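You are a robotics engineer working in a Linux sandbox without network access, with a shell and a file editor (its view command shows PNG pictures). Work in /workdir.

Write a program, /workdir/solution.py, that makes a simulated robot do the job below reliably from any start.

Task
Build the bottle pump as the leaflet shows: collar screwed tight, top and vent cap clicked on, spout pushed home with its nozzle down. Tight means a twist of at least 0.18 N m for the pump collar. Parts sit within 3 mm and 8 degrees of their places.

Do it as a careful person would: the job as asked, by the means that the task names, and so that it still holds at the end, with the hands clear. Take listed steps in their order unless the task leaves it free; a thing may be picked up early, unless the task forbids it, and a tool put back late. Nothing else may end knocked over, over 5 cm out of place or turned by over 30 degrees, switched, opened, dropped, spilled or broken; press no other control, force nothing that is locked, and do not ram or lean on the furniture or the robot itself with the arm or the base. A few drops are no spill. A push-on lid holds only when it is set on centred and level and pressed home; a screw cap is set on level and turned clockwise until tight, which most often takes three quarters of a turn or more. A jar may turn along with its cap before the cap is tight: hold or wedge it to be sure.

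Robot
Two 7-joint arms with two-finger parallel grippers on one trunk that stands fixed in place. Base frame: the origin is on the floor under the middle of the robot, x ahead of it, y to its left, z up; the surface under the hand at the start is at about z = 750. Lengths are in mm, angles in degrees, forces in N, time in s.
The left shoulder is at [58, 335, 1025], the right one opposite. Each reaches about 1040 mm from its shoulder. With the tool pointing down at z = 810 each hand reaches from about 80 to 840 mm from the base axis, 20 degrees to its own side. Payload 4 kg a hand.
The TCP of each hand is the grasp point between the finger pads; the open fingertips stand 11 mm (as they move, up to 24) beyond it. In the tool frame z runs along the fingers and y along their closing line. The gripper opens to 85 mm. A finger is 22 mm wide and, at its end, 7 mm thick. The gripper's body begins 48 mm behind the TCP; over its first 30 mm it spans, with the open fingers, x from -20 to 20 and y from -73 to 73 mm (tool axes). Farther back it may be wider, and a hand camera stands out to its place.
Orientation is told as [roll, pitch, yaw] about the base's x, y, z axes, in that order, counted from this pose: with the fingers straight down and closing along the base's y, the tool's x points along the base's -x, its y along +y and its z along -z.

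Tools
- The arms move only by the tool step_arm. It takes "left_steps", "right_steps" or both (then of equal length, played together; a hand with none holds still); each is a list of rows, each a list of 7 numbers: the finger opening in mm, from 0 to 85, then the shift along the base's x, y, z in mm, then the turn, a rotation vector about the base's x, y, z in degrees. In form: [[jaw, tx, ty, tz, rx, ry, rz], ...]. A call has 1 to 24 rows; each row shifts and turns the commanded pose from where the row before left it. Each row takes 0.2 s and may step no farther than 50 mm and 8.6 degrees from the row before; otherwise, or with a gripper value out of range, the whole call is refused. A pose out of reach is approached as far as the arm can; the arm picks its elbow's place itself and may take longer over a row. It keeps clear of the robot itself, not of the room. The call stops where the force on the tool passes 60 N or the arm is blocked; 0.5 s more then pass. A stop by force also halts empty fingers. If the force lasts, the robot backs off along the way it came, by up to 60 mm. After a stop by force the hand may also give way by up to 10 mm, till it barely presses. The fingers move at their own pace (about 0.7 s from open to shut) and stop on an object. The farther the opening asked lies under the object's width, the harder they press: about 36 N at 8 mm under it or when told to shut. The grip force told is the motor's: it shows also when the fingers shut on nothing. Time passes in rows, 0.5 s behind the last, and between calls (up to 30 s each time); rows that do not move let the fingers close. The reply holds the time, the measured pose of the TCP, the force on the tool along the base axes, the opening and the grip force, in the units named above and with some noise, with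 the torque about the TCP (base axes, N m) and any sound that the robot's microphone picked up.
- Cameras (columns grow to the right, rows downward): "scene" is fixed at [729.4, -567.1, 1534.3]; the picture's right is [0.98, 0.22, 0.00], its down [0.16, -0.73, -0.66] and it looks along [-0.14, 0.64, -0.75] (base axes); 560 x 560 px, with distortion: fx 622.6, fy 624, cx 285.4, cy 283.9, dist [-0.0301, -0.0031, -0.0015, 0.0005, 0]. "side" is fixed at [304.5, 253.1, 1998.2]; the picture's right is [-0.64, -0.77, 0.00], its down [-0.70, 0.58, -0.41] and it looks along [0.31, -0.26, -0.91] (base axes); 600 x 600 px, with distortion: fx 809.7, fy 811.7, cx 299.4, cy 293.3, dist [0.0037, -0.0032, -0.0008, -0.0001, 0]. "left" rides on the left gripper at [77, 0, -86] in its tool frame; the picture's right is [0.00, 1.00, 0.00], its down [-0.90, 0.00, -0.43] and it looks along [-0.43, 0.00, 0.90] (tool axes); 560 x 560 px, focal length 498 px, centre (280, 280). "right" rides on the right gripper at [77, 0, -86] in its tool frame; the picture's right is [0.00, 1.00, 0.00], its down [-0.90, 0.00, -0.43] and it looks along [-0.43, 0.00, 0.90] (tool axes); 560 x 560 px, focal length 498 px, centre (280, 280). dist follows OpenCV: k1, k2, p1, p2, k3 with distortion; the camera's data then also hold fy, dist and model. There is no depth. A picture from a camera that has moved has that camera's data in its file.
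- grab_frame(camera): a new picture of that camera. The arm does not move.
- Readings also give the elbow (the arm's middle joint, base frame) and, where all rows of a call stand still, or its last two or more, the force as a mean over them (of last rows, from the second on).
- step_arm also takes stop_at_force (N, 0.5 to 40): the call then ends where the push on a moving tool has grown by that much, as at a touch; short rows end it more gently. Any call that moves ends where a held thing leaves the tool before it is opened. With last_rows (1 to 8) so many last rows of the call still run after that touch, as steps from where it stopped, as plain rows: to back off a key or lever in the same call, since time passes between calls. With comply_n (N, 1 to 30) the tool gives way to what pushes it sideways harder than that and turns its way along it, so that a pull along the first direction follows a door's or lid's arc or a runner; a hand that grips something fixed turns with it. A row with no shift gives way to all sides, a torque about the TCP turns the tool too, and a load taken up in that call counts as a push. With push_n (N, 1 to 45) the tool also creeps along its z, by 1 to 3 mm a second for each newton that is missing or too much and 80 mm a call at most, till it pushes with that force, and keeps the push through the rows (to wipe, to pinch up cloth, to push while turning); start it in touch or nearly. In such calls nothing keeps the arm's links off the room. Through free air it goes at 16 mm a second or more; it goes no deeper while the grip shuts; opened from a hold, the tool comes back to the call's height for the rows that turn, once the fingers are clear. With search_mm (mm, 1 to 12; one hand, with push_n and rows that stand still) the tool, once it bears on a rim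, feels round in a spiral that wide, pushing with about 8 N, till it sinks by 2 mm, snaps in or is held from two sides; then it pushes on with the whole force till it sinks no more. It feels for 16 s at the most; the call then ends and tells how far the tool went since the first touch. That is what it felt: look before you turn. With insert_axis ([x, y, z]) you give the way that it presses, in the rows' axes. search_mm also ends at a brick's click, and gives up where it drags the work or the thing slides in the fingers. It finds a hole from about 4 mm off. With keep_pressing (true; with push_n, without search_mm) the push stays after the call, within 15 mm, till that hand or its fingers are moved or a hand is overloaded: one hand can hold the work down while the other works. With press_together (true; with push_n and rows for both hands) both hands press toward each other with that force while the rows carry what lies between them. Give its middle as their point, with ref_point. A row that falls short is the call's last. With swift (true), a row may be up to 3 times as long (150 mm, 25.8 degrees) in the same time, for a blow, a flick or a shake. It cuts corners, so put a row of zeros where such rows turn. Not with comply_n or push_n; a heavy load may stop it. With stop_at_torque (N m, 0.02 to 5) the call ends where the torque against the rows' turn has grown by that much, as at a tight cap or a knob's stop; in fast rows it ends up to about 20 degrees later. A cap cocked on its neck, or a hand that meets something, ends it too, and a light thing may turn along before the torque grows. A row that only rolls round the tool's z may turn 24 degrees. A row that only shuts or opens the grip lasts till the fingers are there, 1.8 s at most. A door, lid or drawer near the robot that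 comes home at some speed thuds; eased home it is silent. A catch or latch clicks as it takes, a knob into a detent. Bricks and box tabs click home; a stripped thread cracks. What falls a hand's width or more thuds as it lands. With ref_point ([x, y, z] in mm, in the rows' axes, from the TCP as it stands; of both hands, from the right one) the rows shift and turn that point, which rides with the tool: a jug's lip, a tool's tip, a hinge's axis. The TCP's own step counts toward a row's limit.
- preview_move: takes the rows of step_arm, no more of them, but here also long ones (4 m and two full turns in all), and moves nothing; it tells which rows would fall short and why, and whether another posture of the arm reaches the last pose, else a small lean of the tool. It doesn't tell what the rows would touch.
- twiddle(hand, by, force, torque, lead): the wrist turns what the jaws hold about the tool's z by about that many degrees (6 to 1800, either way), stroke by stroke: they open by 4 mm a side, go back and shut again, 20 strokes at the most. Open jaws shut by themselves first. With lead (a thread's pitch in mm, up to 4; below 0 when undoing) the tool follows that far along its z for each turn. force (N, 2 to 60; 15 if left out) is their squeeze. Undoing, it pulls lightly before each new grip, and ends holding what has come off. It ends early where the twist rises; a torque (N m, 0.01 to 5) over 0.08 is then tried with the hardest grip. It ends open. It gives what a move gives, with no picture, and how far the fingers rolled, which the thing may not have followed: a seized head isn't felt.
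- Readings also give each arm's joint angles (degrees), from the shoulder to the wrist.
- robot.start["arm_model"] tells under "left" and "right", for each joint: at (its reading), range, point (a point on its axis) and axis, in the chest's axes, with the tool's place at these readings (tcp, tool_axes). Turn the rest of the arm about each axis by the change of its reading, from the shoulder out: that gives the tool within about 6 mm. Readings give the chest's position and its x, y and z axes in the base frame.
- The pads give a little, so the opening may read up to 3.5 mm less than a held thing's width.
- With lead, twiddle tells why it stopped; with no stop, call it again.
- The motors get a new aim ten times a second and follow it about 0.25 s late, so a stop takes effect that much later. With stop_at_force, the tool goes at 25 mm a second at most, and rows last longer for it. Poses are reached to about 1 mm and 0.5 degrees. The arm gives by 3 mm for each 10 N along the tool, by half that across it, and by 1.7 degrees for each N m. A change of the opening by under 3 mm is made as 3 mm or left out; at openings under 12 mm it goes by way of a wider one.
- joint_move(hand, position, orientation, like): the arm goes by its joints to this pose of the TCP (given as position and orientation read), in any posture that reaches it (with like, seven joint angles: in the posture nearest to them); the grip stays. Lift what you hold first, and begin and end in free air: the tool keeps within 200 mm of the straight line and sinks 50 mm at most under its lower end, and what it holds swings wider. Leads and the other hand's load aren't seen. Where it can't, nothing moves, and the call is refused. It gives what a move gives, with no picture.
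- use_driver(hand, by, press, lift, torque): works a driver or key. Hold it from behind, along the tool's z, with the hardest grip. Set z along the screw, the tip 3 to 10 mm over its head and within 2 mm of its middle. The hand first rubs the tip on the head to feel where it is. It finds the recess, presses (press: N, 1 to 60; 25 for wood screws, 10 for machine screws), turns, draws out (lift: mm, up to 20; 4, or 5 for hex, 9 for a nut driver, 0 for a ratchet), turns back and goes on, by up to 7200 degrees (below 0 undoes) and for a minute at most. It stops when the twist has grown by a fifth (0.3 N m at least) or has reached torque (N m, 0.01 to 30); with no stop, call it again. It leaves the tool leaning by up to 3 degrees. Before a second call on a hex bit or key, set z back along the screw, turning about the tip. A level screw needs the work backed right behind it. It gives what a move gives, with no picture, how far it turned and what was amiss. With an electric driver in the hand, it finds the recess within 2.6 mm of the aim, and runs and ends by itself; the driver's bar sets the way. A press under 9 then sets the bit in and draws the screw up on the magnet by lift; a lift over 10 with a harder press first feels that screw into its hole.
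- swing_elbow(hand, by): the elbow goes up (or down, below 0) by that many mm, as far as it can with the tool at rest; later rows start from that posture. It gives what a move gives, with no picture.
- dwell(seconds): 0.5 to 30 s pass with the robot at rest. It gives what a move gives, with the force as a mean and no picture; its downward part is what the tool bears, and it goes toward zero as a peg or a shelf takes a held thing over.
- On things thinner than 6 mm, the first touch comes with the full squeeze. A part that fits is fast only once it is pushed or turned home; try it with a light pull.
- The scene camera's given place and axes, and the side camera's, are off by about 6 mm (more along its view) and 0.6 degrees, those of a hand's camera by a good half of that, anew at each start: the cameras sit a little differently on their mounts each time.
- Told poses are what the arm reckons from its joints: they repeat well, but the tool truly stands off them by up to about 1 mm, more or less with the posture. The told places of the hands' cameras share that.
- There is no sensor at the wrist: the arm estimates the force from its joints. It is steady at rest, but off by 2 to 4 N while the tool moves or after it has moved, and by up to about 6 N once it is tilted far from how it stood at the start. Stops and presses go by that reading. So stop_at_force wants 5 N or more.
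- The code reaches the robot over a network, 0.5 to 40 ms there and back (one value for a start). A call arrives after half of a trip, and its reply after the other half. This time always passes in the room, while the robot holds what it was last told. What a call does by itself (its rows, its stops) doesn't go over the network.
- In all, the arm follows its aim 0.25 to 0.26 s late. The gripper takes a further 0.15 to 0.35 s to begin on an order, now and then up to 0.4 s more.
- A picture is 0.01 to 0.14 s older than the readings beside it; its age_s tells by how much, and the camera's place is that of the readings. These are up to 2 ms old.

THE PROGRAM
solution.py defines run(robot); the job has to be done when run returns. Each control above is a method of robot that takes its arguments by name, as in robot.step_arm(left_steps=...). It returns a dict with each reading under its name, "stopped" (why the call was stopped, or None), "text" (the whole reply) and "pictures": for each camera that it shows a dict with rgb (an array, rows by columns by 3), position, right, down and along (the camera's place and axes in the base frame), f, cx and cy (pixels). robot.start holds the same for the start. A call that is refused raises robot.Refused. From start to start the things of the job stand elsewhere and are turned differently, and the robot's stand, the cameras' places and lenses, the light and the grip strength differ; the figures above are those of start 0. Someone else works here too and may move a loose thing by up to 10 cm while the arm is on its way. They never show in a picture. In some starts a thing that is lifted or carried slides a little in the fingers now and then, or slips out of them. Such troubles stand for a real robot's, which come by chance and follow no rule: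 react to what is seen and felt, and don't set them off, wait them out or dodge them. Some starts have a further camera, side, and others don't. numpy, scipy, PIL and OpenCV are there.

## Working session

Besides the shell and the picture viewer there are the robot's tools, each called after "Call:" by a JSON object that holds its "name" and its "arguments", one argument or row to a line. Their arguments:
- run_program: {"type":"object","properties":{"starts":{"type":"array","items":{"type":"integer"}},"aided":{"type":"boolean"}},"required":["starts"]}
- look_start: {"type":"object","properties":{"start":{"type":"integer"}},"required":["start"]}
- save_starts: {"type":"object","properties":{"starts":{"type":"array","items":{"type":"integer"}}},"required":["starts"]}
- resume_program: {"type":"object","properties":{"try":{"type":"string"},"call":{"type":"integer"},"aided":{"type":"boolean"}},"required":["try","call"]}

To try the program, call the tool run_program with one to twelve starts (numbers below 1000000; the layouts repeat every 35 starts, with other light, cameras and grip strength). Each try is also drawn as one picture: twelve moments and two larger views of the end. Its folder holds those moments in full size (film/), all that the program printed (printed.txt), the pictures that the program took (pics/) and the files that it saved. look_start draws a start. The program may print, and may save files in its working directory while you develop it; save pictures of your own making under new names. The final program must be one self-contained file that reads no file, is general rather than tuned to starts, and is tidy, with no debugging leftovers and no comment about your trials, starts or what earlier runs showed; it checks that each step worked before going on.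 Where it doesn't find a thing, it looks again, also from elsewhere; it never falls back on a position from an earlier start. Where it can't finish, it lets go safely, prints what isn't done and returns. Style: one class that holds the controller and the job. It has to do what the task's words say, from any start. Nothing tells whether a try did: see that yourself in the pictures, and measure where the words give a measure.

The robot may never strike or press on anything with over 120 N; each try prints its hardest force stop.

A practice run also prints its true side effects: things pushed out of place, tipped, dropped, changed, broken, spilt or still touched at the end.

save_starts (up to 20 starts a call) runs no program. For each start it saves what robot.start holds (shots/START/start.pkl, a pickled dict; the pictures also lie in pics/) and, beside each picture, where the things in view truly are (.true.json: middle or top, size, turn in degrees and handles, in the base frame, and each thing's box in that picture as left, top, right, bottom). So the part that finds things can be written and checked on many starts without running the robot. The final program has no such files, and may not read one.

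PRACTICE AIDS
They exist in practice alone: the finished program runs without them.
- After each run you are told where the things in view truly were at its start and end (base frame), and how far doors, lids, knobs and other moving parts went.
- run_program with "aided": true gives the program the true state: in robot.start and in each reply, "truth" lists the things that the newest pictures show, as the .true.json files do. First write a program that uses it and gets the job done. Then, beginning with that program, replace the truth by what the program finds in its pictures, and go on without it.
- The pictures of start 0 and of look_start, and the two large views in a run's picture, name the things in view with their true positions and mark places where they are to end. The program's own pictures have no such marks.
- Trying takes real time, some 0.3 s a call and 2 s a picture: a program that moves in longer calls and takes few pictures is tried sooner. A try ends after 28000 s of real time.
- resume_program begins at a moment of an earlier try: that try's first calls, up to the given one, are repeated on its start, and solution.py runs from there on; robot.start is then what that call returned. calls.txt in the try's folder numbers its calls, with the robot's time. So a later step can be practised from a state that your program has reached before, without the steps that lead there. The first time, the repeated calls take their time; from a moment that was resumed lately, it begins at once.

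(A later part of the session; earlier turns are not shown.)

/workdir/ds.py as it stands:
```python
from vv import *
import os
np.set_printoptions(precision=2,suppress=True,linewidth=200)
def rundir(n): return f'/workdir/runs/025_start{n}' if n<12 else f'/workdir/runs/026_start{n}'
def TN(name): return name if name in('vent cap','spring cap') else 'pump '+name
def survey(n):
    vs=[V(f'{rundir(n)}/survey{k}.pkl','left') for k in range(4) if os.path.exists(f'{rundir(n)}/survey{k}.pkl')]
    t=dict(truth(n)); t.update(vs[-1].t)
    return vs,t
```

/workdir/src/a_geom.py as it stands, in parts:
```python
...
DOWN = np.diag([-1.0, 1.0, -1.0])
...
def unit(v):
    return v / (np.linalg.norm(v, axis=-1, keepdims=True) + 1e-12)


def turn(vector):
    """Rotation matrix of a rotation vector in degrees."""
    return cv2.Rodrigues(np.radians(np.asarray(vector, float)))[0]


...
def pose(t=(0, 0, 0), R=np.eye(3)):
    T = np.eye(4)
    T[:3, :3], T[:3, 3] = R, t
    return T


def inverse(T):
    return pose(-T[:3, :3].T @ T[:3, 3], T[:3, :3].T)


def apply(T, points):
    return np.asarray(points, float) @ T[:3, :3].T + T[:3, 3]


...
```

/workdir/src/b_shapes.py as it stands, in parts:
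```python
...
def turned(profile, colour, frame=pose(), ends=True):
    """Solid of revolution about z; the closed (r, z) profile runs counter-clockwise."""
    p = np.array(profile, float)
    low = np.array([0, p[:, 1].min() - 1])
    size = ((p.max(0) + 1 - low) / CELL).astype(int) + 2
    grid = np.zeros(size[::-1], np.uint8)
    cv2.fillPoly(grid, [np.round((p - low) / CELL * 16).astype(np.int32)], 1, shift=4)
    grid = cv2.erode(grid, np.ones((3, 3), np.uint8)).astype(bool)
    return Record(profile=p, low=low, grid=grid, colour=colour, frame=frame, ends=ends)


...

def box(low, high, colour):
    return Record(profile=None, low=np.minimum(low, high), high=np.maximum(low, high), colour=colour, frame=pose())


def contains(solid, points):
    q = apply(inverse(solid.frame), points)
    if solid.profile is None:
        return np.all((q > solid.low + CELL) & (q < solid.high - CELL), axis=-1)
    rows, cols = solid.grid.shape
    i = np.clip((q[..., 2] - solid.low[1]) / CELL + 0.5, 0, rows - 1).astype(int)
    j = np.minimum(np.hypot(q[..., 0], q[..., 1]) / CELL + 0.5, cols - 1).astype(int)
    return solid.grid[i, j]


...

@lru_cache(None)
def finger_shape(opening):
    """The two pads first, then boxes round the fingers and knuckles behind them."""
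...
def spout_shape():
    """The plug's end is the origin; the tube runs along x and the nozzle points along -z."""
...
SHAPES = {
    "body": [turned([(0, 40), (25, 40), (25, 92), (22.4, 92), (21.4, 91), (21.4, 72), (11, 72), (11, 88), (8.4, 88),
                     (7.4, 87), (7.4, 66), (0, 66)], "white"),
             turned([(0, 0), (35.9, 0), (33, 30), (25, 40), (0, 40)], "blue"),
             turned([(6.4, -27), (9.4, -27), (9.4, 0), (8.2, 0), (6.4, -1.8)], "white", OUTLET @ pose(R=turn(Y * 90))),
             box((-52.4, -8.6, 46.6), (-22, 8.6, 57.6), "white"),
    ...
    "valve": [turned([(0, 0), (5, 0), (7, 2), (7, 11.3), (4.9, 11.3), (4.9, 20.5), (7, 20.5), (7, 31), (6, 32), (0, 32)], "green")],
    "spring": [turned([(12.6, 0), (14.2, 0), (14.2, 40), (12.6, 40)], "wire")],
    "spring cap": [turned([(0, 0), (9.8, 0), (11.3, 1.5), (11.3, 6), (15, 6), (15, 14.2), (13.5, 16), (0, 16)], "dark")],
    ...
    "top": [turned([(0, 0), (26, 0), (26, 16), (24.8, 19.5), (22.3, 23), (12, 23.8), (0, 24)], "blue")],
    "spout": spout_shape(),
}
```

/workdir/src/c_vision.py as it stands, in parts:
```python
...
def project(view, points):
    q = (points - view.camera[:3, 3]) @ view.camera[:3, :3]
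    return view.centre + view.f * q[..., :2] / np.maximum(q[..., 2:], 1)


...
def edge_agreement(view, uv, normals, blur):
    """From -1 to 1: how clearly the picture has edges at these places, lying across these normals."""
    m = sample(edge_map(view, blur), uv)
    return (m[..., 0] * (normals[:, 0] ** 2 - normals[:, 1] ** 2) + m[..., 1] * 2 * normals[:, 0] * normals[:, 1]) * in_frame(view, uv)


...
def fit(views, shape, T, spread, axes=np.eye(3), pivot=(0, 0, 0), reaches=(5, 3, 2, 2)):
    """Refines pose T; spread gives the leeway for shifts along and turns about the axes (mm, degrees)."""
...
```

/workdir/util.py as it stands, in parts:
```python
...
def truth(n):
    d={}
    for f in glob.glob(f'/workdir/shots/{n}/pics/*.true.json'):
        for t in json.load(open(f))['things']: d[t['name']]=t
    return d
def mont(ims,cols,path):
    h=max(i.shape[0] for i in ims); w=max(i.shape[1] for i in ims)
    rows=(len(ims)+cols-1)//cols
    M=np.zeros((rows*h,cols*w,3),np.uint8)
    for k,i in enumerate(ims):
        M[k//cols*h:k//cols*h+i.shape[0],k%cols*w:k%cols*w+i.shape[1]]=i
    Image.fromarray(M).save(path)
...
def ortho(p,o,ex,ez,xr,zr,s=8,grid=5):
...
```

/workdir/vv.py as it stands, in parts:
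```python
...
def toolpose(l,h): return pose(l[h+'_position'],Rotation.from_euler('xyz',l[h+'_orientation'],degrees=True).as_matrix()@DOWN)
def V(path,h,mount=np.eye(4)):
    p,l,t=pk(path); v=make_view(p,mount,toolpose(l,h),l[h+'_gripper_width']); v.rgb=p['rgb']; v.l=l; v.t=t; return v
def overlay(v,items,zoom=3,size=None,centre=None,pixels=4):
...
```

View /workdir/v/a.png

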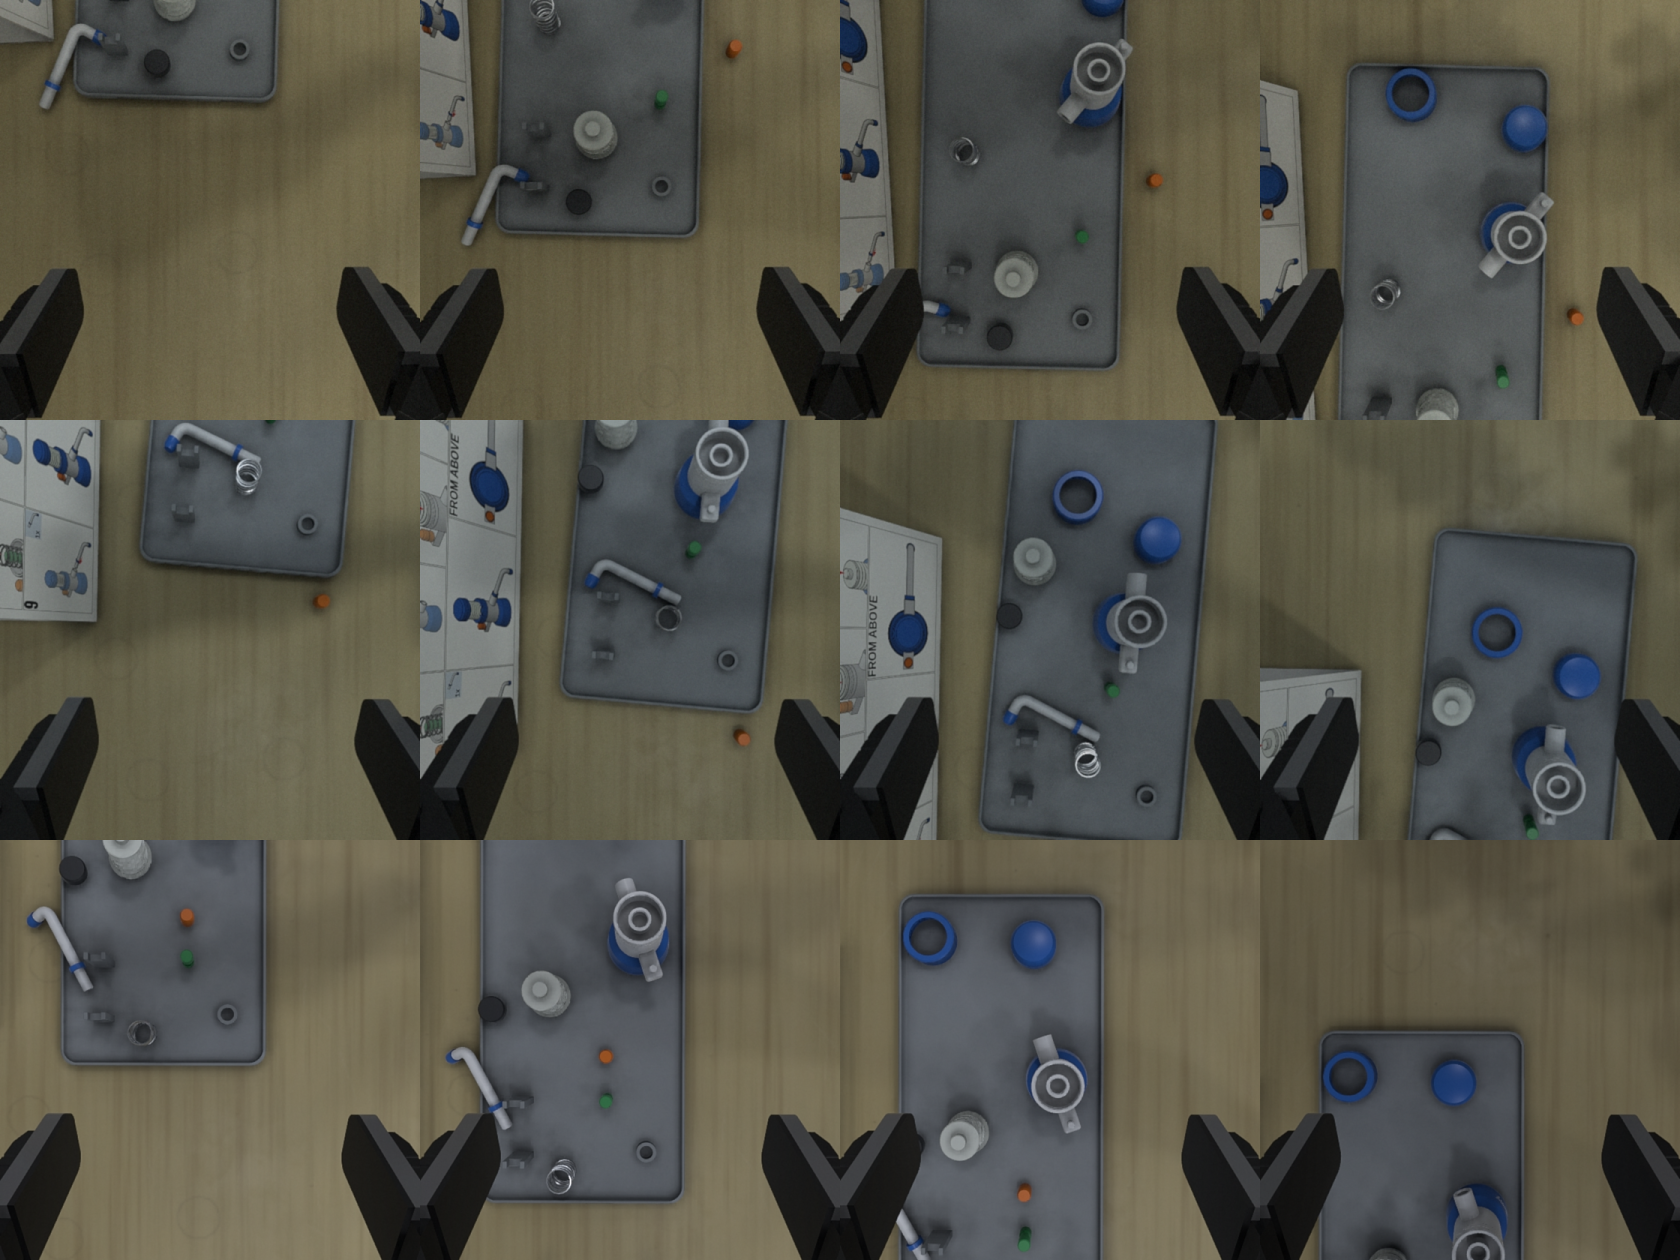

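View /workdir/v/b.png

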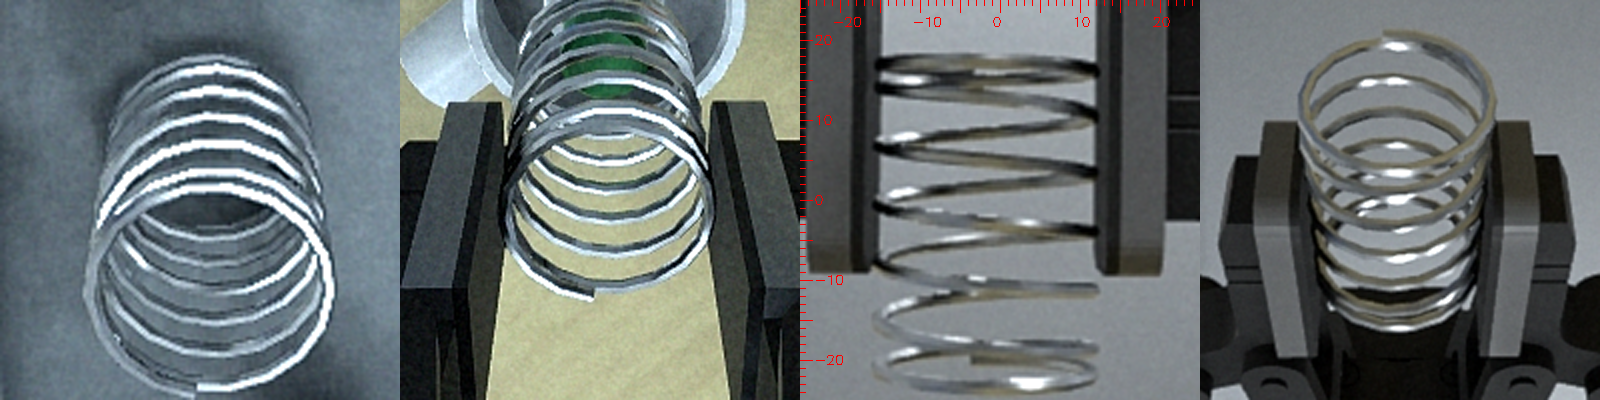

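```bash
cd /workdir; echo $PYTHONPATH; cat > py <<'E'
#!/bin/bash
cd /workdir; PYTHONPATH=$PYTHONPATH:/workdir python3 "$@"
E
chmod +x py; cat > /tmp/m.py <<'E'
from ds import *
vs,t=survey(7)
for k,x in t.items(): print(x)
for n in range(24):
    vs,t=survey(n); print(n,{k:v for k,v in t['pump spout'].items() if k not in('name','box')})
E
./py /tmp/m.py
```

```text
{'name': 'pump body', 'centre': [551.0, 71.0, 801.0], 'size': [103.0, 72.0, 92.0], 'yaw': -95.0, 'tilt': 0, 'foot_top_z': [755.0, 847.0]}
{'name': 'pump valve', 'centre': [567.0, 145.0, 771.0], 'size': [14.0, 14.0, 32.0], 'yaw': 47.0, 'tilt': 0, 'foot_top_z': [755.0, 787.0]}
{'name': 'pump spring', 'centre': [595.0, 224.0, 775.0], 'size': [29.0, 29.0, 40.0], 'yaw': -136.0, 'tilt': 0, 'foot_top_z': [755.0, 795.0]}
{'name': 'spring cap', 'centre': [685.0, 62.0, 764.0], 'size': [30.0, 30.0, 16.0], 'yaw': -132.0, 'tilt': 5, 'foot_top_z': [754.0, 774.0]}
{'name': 'pump bellows', 'centre': [656.0, 1.0, 784.0], 'size': [49.0, 49.0, 58.0], 'yaw': 80.0, 'tilt': 0, 'foot_top_z': [755.0, 813.0]}
{'name': 'pump spout', 'centre': [636.0, 189.0, 764.0], 'size': [110.0, 18.0, 43.0], 'yaw': -27.0, 'tilt': 95, 'foot_top_z': [750.0, 777.0]}
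{'name': 'vent cap', 'centre': [506.0, 363.0, 759.0], 'size': [16.0, 16.0, 18.0], 'yaw': 43.0, 'tilt': 0, 'foot_top_z': [750.0, 768.0]}
{'name': 'pump collar', 'centre': [606.0, -78.0, 764.0], 'size': [58.0, 58.0, 18.0], 'yaw': -38.0, 'tilt': 0, 'foot_top_z': [755.0, 773.0]}
{'name': 'pump top', 'centre': [513.0, -28.0, 767.0], 'size': [52.0, 52.0, 24.0], 'yaw': 109.0, 'tilt': 0, 'foot_top_z': [755.0, 779.0]}
{'name': 'pump kit tray', 'centre': [581.0, 67.0, 773.0], 'size': [520.0, 240.0, 46.0], 'yaw': -95.0, 'tilt': 0, 'foot_top_z': [750.0, 796.0]}
{'name': 'pump leaflet', 'centre': [866.0, 177.0, 883.0], 'size': [420.0, 193.0, 265.0], 'yaw': -91.0, 'tilt': 0, 'foot_top_z': [750.0, 1015.0]}
0 {'centre': [694.0, -22.0, 764.0], 'size': [110.0, 18.0, 43.0], 'yaw': -10.0, 'tilt': 95, 'foot_top_z': [750.0, 777.0]}
1 {'centre': [658.0, 220.0, 781.0], 'size': [110.0, 18.0, 43.0], 'yaw': -90.0, 'tilt': 0, 'foot_top_z': [759.0, 802.0]}
2 {'centre': [791.0, 235.0, 760.0], 'size': [110.0, 18.0, 43.0], 'yaw': -117.0, 'tilt': 70, 'foot_top_z': [736.0, 785.0]}
3 {'centre': [689.0, 169.0, 768.0], 'size': [110.0, 18.0, 43.0], 'yaw': 172.0, 'tilt': 97, 'foot_top_z': [749.0, 788.0]}
4 {'centre': [789.0, 275.0, 770.0], 'size': [110.0, 18.0, 43.0], 'yaw': -98.0, 'tilt': 90, 'foot_top_z': [760.0, 781.0]}
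5 {'centre': [758.0, 270.0, 781.0], 'size': [110.0, 18.0, 43.0], 'yaw': -90.0, 'tilt': 0, 'foot_top_z': [759.0, 802.0]}
6 {'centre': [659.0, 89.0, 769.0], 'size': [110.0, 18.0, 43.0], 'yaw': -50.0, 'tilt': 118, 'foot_top_z': [747.0, 790.0]}
7 {'centre': [636.0, 189.0, 764.0], 'size': [110.0, 18.0, 43.0], 'yaw': -27.0, 'tilt': 95, 'foot_top_z': [750.0, 777.0]}
8 {'centre': [809.0, 287.0, 761.0], 'size': [110.0, 18.0, 43.0], 'yaw': -64.0, 'tilt': 58, 'foot_top_z': [736.0, 786.0]}
9 {'centre': [754.0, 162.0, 781.0], 'size': [110.0, 18.0, 43.0], 'yaw': -89.0, 'tilt': 0, 'foot_top_z': [759.0, 802.0]}
10 {'centre': [704.0, 137.0, 764.0], 'size': [110.0, 18.0, 43.0], 'yaw': -87.0, 'tilt': 95, 'foot_top_z': [750.0, 777.0]}
11 {'centre': [708.0, 120.0, 781.0], 'size': [110.0, 18.0, 43.0], 'yaw': -90.0, 'tilt': 0, 'foot_top_z': [759.0, 802.0]}
12 {'centre': [788.0, 132.0, 759.0], 'size': [110.0, 18.0, 43.0], 'yaw': -110.0, 'tilt': 95, 'foot_top_z': [745.0, 772.0]}
13 {'centre': [694.0, 103.0, 764.0], 'size': [110.0, 18.0, 43.0], 'yaw': 175.0, 'tilt': 95, 'foot_top_z': [750.0, 777.0]}
14 {'centre': [774.0, 123.0, 759.0], 'size': [110.0, 18.0, 43.0], 'yaw': -106.0, 'tilt': 95, 'foot_top_z': [745.0, 772.0]}
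15 {'centre': [809.0, 302.0, 759.0], 'size': [110.0, 18.0, 43.0], 'yaw': -113.0, 'tilt': 95, 'foot_top_z': [745.0, 772.0]}
16 {'centre': [690.0, 91.0, 781.0], 'size': [110.0, 18.0, 43.0], 'yaw': -87.0, 'tilt': 0, 'foot_top_z': [759.0, 802.0]}
17 {'centre': [708.0, 320.0, 781.0], 'size': [110.0, 18.0, 43.0], 'yaw': -90.0, 'tilt': 0, 'foot_top_z': [759.0, 802.0]}
18 {'centre': [694.0, 239.0, 761.0], 'size': [110.0, 18.0, 43.0], 'yaw': -8.0, 'tilt': 63, 'foot_top_z': [738.0, 783.0]}
19 {'centre': [715.0, 359.0, 761.0], 'size': [110.0, 18.0, 43.0], 'yaw': -65.0, 'tilt': 62, 'foot_top_z': [738.0, 784.0]}
20 {'centre': [739.0, 209.0, 781.0], 'size': [110.0, 18.0, 43.0], 'yaw': -100.0, 'tilt': 0, 'foot_top_z': [759.0, 802.0]}
21 {'centre': [739.0, 118.0, 759.0], 'size': [110.0, 18.0, 43.0], 'yaw': 98.0, 'tilt': 95, 'foot_top_z': [745.0, 772.0]}
22 {'centre': [538.0, 352.0, 764.0], 'size': [110.0, 18.0, 43.0], 'yaw': 27.0, 'tilt': 95, 'foot_top_z': [750.0, 777.0]}
23 {'centre': [637.0, 198.0, 764.0], 'size': [110.0, 18.0, 43.0], 'yaw': 3.0, 'tilt': 95, 'foot_top_z': [750.0, 777.0]}
```

```bash
cd /workdir; ls runs/006*/*.pkl runs/007*/*.pkl runs/011*/*.pkl | xargs -n1 basename | tr '\n' ' '; ls -d runs/* | tr '\n' ' '; cat e4.py | head -40; cat > /tmp/m.py <<'E'
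from ds import *
vs,t=survey(1)
tr=t['pump kit tray']; print(tr, t['pump leaflet'],t['pump spout'])
c=np.array([*tr['centre'][:2],750.]); R=turn(Z*tr['yaw'])
ims=[]
for k in (0,1):
  p,l,_=pk(f'{rundir(1)}/survey{k}.pkl')
  ims.append(ortho(p,c+Z*8,R[:,0],R[:,1],(-275,-60),(-135,135),3))
mont(ims,2,'v/a.png')
E
./py /tmp/m.py
```

```text
hand_bellows.pkl hand_body.pkl hand_cap.pkl hand_spout.pkl hand_spring.pkl hand_top.pkl hand_valve.pkl hand_vent.pkl side2_body.pkl side2_spout.pkl side_bellows.pkl side_body.pkl side_cap.pkl side_spout.pkl side_spring.pkl side_top.pkl side_valve.pkl side_vent.pkl under_bellows.pkl under_body.pkl under_cap.pkl under_spout.pkl under_spring.pkl under_top.pkl under_valve.pkl under_vent.pkl body_0_0.pkl body_135_0.pkl body_180_0.pkl body_225_0.pkl body_270_0.pkl body_45_0.pkl body_90_0.pkl bodyl_-45_-40.pkl bodyl_-90_-45.pkl bodyl_0_-35.pkl bodyl_135_25.pkl bodyl_180_0.pkl bodyl_45_-20.pkl bodyl_90_-30.pkl cap_110.pkl cap_20.pkl cap_200.pkl collar_110.pkl collar_20.pkl collar_200.pkl fin_left_20.pkl fin_left_40.pkl fin_left_60.pkl fin_left_85.pkl fin_right_20.pkl fin_right_40.pkl fin_right_60.pkl fin_right_85.pkl hand_cap.pkl hand_collar.pkl hand_top.pkl side_cap.pkl side_collar.pkl side_top.pkl top_110.pkl top_20.pkl top_200.pkl under_cap.pkl under_collar.pkl under_top.pkl after_bellows.pkl after_spring.pkl after_spring_cap.pkl after_valve.pkl hover_bellows.pkl hover_spring.pkl hover_spring_cap.pkl hover_valve.pkl side_bellows.pkl side_spring.pkl side_spring_cap.pkl side_valve.pkl runs/003_start1 runs/004_start1 runs/005_start0 runs/006_start1 runs/007_start1 runs/008_start1 runs/009_start1 runs/010_start1 runs/011_start1 runs/012_start1 runs/013_start1 runs/014_start1 runs/015_start1 runs/016_start1 runs/017_start1 runs/018_start1 runs/019_start1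 runs/020_start1 runs/021_start1 runs/022_start1 runs/023_start1 runs/024_start1 runs/025_start0 runs/025_start1 runs/025_start10 runs/025_start11 runs/025_start2 runs/025_start3 runs/025_start4 runs/025_start5 runs/025_start6 runs/025_start7 runs/025_start8 runs/025_start9 runs/026_start12 runs/026_start13 runs/026_start14 runs/026_start15 runs/026_start16 runs/026_start17 runs/026_start18 runs/026_start19 runs/026_start20 runs/026_start21 runs/026_start22 runs/026_start23 def run(robot):
    x=Dev(robot)
    x.move('right',P([330,-420,1000],180)); x.move('left',P([400,250,950],180))
    print(x.state['left_joint angles'],x.state['right_joint angles'])
    def pick(name,gz,w,R):
        x.pic('scene'); t=x.tr[name]; c=np.array(t['centre'],float); c[2]=gz+fingertip(w)
        x.opening['left']=w+16
        x.move('left',pose([c[0],c[1],900],R)); x.pic('left')
        c[:2]=x.tr[name]['centre'][:2]
        x.glide('left',pose(c+[0,0,30],R)); x.glide('left',pose(c,R),stop_at_force=8)
        x.jaws('left',w-5); x.show('left',name); c=x.tool('left')[:3,3]
        x.glide('left',pose([c[0],c[1],930],R))
        return c
    c=pick('pump body',828,50,tool_axes(173))
    x.move('left',P([390,30,930],90)); G=P([390,30,c[2]+3],90); x.glide('left',G)
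    for k in range(5): print(x.tool('left')[:3,3]-G[:3,3],x.miss('left',G)); x.glide('left',G)
    for d in (X,X,X,-X,-X,-X,Y,Y,-Y,-Y):
        a=x.tool('left')[:3,3]; x.nudge('left',d*0.3); print(d,(x.tool('left')[:3,3]-a).round(2))
    x.nudge('left',-Z*12,3,stop_at_force=6); x.show('left'); x.jaws('left',85)
    x.move('left',P([390,30,900],90))
    B=np.array([390,30,842.])
    for yaw in (0,45,90,135,180,225,270):
        x.move('left',P(B+[0,0,35],yaw)); x.pic('left',f'body_{yaw}_0')
    x.move('left',P(B+[0,0,100],180))
    for yaw,lean in ((180,0),(135,25),(90,-30),(45,-20),(0,-35),(-20,-45)):
        x.move('left',x.camto(B-[0,0,30],tool_axes(yaw,lean),200)); x.pic('left',f'bodyl_{yaw}_{lean}')
    x.move('left',P([420,200,950],0)); x.move('left',P([450,350,950],120))
    x.move('right',P(B+[0,0,100],180))
    for yaw,lean in ((180,0),(225,0),(30,-35),(60,-45),(90,-55),(90,-65)):
        x.move('right',x.camto(B-[0,0,30],tool_axes(yaw,lean),200)); x.pic('right',f'bodyr_{yaw}_{lean}')
    x.pic('scene')
{'name': 'pump kit tray', 'centre': [588.0, 60.0, 773.0], 'size': [520.0, 240.0, 46.0], 'yaw': -90.0, 'tilt': 0, 'foot_top_z': [750.0, 796.0]} {'name': 'pump leaflet', 'centre': [830.0, 182.0, 883.0], 'size': [420.0, 193.0, 265.0], 'yaw': -90.0, 'tilt': 0, 'foot_top_z': [750.0, 1015.0]} {'name': 'pump spout', 'centre': [658.0, 220.0, 781.0], 'size': [110.0, 18.0, 43.0], 'yaw': -90.0, 'tilt': 0, 'foot_top_z': [759.0, 802.0]}
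```

View /workdir/v/a.png

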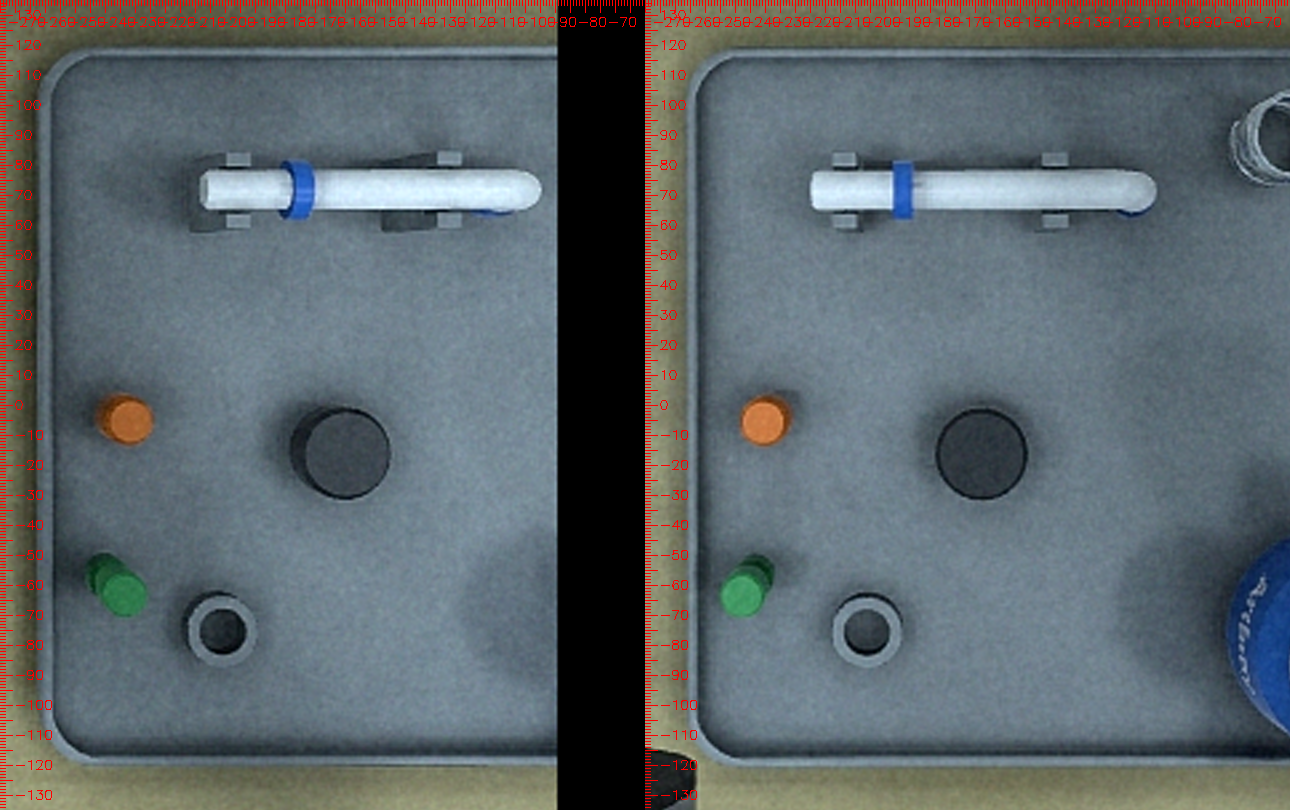

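```bash
cd /workdir; cat > /tmp/m.py <<'E'
from ds import *
from scipy.optimize import minimize
ML=pose([-1.25,-1.16,-3.21],turn([.21,.18,-.1])); MR=pose([-.5,-.03,1.95],turn([-.47,.72,.13]))
vs=[V('runs/006_start1/hand_spring.pkl','left',ML),V('runs/006_start1/side_spring.pkl','right',MR),V('runs/006_start1/under_spring.pkl','right',MR)]
tools=[toolpose(v.l,'left') for v in vs]
for v,t in zip(vs,tools): print(t[:3,3],v.t['pump spring'], apply(inverse(t),v.t['pump spring']['centre']))
def helix(turns,flat,p0,hand=1,n=170,r=13.4):
    t=np.linspace(0,turns,n)
    z=np.interp(t,[0,flat,turns-flat,turns],[.8,.8+p0*flat,39.2-p0*flat,39.2])
    return np.c_[r*np.cos(2*np.pi*t),hand*r*np.sin(2*np.pi*t),z]
def score(w,H,bl=2.5):
    s=[]
    for v,t in zip(vs,tools):
        uv=project(v,apply(t@H,w)); n=unit(np.gradient(uv,axis=0))[:,::-1]*[1,-1]
        s.append(edge_agreement(v,uv,n,bl).mean())
    return np.mean(s)
c=np.mean([apply(inverse(t),v.t['pump spring']['centre']) for v,t in zip(vs,tools)],0)
res=[]
for hand in (1,-1):
 for yaw in range(0,360,30):
  def mk(p): return helix(7+p[6]*.1,1+p[7]*.1,1.3+p[8]*.3,hand,r=13.4+p[9]*.2), pose(c+Z*20+p[:3],turn([p[3],p[4],0])@DOWN@turn(Z*(yaw+10*p[5])))
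  o=minimize(lambda p:-score(*mk(p)),np.zeros(10),method='Powell',options=dict(xtol=.05,ftol=1e-3,maxfev=500),bounds=[(-3,3)]*6+[(-6,6)]*4)
  res.append((o.fun,hand,yaw,o.x,mk(o.x)))
res.sort(key=lambda r:r[0])
for r in res[:5]: print(r[:4])
w,H=res[0][4]; ims=[]
for v,t in zip(vs,tools):
    uv=project(v,apply(t@H,w)); o=(uv.min(0)+uv.max(0))/2; size=(uv.max(0)-uv.min(0)).max()+30; z=500/size; o=o-size/2
    im=br(cv2.warpAffine(v.rgb,np.array([[z,0,-o[0]*z],[0,z,-o[1]*z]]),(500,500),flags=cv2.INTER_CUBIC)).copy()
    cv2.polylines(im,[np.round((uv-o)*z).astype(np.int32)],False,(255,0,0),1); ims.append(im)
mont(ims,3,'v/a.png')
E
./py /tmp/m.py
```

```text
[674.9 125.1 950.1] {'name': 'pump spring', 'centre': [675.0, 125.0, 932.0], 'size': [29.0, 29.0, 40.0], 'yaw': 81.0, 'tilt': 0, 'foot_top_z': [912.0, 952.0]} [ 0.1  -0.13 18.1 ]
[420.1  60.1 950.5] {'name': 'pump spring', 'centre': [420.0, 60.0, 933.0], 'size': [29.0, 29.0, 40.0], 'yaw': 81.0, 'tilt': 0, 'foot_top_z': [913.0, 953.0]} [ 0.07  0.1  17.5 ]
[420.6  60.1 950.3] {'name': 'pump spring', 'centre': [421.0, 47.0, 939.0], 'size': [29.0, 29.0, 40.0], 'yaw': 77.0, 'tilt': 50, 'foot_top_z': [914.0, 964.0]} [-0.17 -0.45 17.3 ]
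(np.float64(-0.4682348978858913), 1, 330, array([-0.53, -0.  ,  1.5 , -0.19,  0.74,  1.41, -1.52, -0.43,  1.88, -1.43]))
(np.float64(-0.4644732951222778), 1, 300, array([-0.58,  0.08,  1.96, -0.3 ,  0.58,  1.46, -1.49,  0.09,  2.63, -1.7 ]))
(np.float64(-0.46283293076446236), 1, 0, array([-0.65,  0.05,  0.87, -0.12,  0.55, -1.72,  0.07,  0.  ,  0.95, -1.42]))
(np.float64(-0.4591686005111548), 1, 30, array([-0.68, -0.02,  0.53, -0.04,  0.38, -1.63, -0.47, -0.44,  0.8 , -1.43]))
(np.float64(-0.45911639393156367), 1, 120, array([-0.45,  0.02, -0.07, -0.18,  0.57, -1.33, -3.62, -0.56,  4.27, -1.64]))
```

View /workdir/v/a.png

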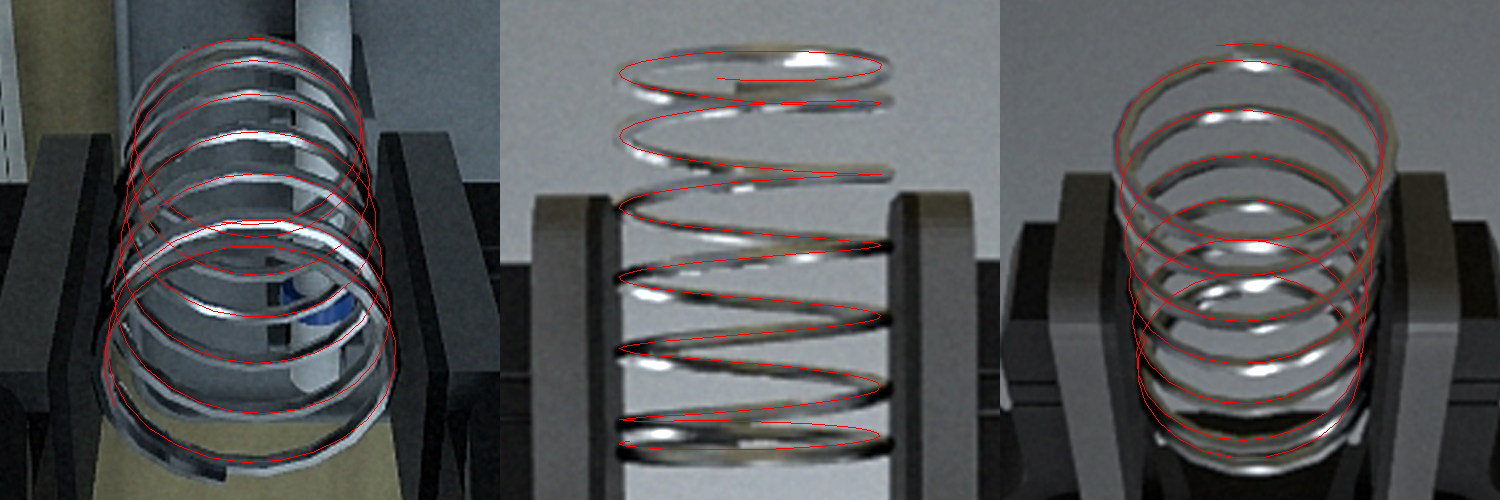

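```bash
cd /workdir; python3 - <<'E'
s=open('src/b_shapes.py').read()
s=s.replace('''    return Record(profile=p, low=low, grid=grid, colour=colour, frame=frame, ends=ends)
''','''    return Record(profile=p, low=low, grid=grid, colour=colour, frame=frame, ends=ends, wire=None)
''')
s=s.replace('''def box(low, high, colour):
    return Record(profile=None, low=np.minimum(low, high), high=np.maximum(low, high), colour=colour, frame=pose())
''','''def box(low, high, colour, frame=pose()):
    return Record(profile=None, low=np.minimum(low, high), high=np.maximum(low, high), colour=colour, frame=frame, wire=None)


def coil():
    """The spring: a tube to the fingers, seven turns of wire to the eye."""
    solid = turned([(12.5, 0), (14.2, 0), (14.2, 40), (12.5, 40)], "wire")
    t = np.linspace(0, 7, 421)
    solid.wire = np.c_[13.3 * np.cos(2 * np.pi * t), 13.3 * np.sin(2 * np.pi * t),
                       np.interp(t, [0, 1, 6, 7], [0.6, 2.1, 37.9, 39.4])]
    solid.grid[:] = False
    return solid
''')
s=s.replace('''    if solid.profile is None:
        for k in range(3):
''','''    if solid.wire is not None:
        every = slice(None, None, int(gap) + 1)
        middle, run = solid.wire[every], unit(np.gradient(solid.wire, axis=0))[every]
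        points += [middle + s * unit(np.cross(run, eye - middle)) for s in (-0.8, 0.8)]
        tangents += [run, run]
    elif solid.profile is None:
        for k in range(3):
''')
s=s.replace('''@lru_cache(None)
def finger_shape''','''def solid_points(solid, gap):
    """Points all over the surface of a solid."""
    if solid.profile is None:
        spans = [np.linspace(a, b, int((b - a) / gap) + 2) for a, b in zip(solid.low, solid.high)]
        return apply(solid.frame, np.stack(np.meshgrid(*spans), -1).reshape(-1, 3))
    rings = []
    for a, b in zip(solid.profile, np.roll(solid.profile, -1, 0)):
        for r, z in np.linspace(a, b, int(np.linalg.norm(b - a) / gap) + 1, endpoint=False):
            th = np.linspace(0, 2 * np.pi, int(2 * np.pi * r / gap) + 1, endpoint=False)
            rings.append(np.c_[r * np.cos(th), r * np.sin(th), np.full(len(th), z)])
    return apply(solid.frame, np.vstack(rings))


@lru_cache(None)
def surface(name, gap=2.0):
    """Surface points of a named shape, and their colours."""
    clouds = [solid_points(solid, gap) for solid in SHAPES[name]]
    return np.vstack(clouds), np.repeat([solid.colour for solid in SHAPES[name]], [len(c) for c in clouds])


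@lru_cache(None)
def finger_shape''')
s=s.replace('"spring": [turned([(12.6, 0), (14.2, 0), (14.2, 40), (12.6, 40)], "wire")],','"spring": [coil()],')
s=s.replace("(21.4, 72), (11, 72)","(21.4, 78), (11, 78)")
s=s.replace('''    "spout": spout_shape(),
''','''    "spout": spout_shape(),
    "tray": [box((-260, -120, 0), (260, 120, 4.7), "grey")]
            + [box((-246, s * 117, 0), (246, s * 120, 9.7), "grey") for s in (-1, 1)]
            + [box((s * 257, -106, 0), (s * 260, 106, 9.7), "grey") for s in (-1, 1)]
            + [box((x - 3.5, 59.5, 0), (x + 3.5, 83, 45.7), "grey") for x in (-207, -140)]
            + [turned([(7.3, 0), (11.5, 0), (11.5, 17), (7.3, 17)], "grey", pose((-205, -75, 0)))],
    "leaflet": [box((-210, 0, 0), (210, 1, 328), "white", pose(R=turn(X * -36)))],
''')
open('src/b_shapes.py','w').write(s)
E
cat > /tmp/m.py <<'E'
from ds import *
ims=[]
for n in (1,0,3,7,9,12,15,21):
    vs,t=survey(n); tr=t['pump kit tray']; T=pose([*tr['centre'][:2],750.3],turn(Z*tr['yaw']))
    T,q=fit(vs,SHAPES['tray'],T,[4,4,3,0,0,.5],reaches=(6,4,3,2)); print(n,T[:3,3]-[*tr['centre'][:2],750.3],q, apply(inverse(T),t['pump valve']['centre']))
    c=apply(T,[-190,0,0]); v=min(vs,key=lambda v:np.linalg.norm(project(v,c)-280))
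    ims.append(overlay(v,[(SHAPES['tray'],T)],1.6,260,project(v,c)))
mont(ims,4,'v/a.png')
for n in range(25):
    t=truth(n)
    if 'pump kit tray' not in t or 'pump valve' not in t: continue
    tr=t['pump kit tray']; T=pose([*tr['centre'][:2],750.3],turn(Z*tr['yaw'])); print(n,apply(inverse(T),t['pump valve']['centre']).round(),end=' ')
E
./py /tmp/m.py
```

```text
1 [-1.15  1.67 -3.67] 0.7083563367551963 [-236.41  -55.53   24.37]
0 [ 3.    3.53 -1.88] 0.5897234250703356 [-163.52  -24.66   22.58]
3 [-0.22  0.49 -1.42] 0.6400122185009323 [-141.43 -133.86   17.12]
7 [-1.79  0.8   1.59] 0.3829446109991688 [-75.86 -18.85  19.11]
9 [ 1.08 -2.61 -0.49] 0.6863341773037903 [-197.11  -49.11   21.19]
12 [-0.84 -1.62 -6.32] 0.680028100936825 [-62.88 -88.23  27.02]
15 [ 1.53  2.2  -5.39] 0.5842431084956116 [-226.83  -17.09   26.09]
21 [-0.51  1.61 -1.19] 0.5441274291457111 [-273.21   36.85   16.89]
0 [-167.  -22.   21.] 1 [-238.  -57.   21.] 3 [-142. -134.   16.] 6 [-246.   83.   21.] 7 [-76. -21.  21.] 8 [-138.  -29.   21.] 9 [-195.  -47.   21.] 10 [-123. -134.   16.] 11 [-247.  -33.   21.] 12 [-62. -89.  21.] 13 [-182.  -95.   21.] 14 [-141.  -27.   21.] 15 [-229.  -16.   21.] 16 [-126.  -21.   21.] 17 [-116.  -64.   21.] 18 [-230.   37.   21.] 19 [-275.  -86.   16.] 20 [-161.  -87.   21.] 21 [-275.   35.   16.] 22 [  31. -135.   16.] 23 [-224.  -37.   21.] 24 [-136.  -62.   21.] 
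```

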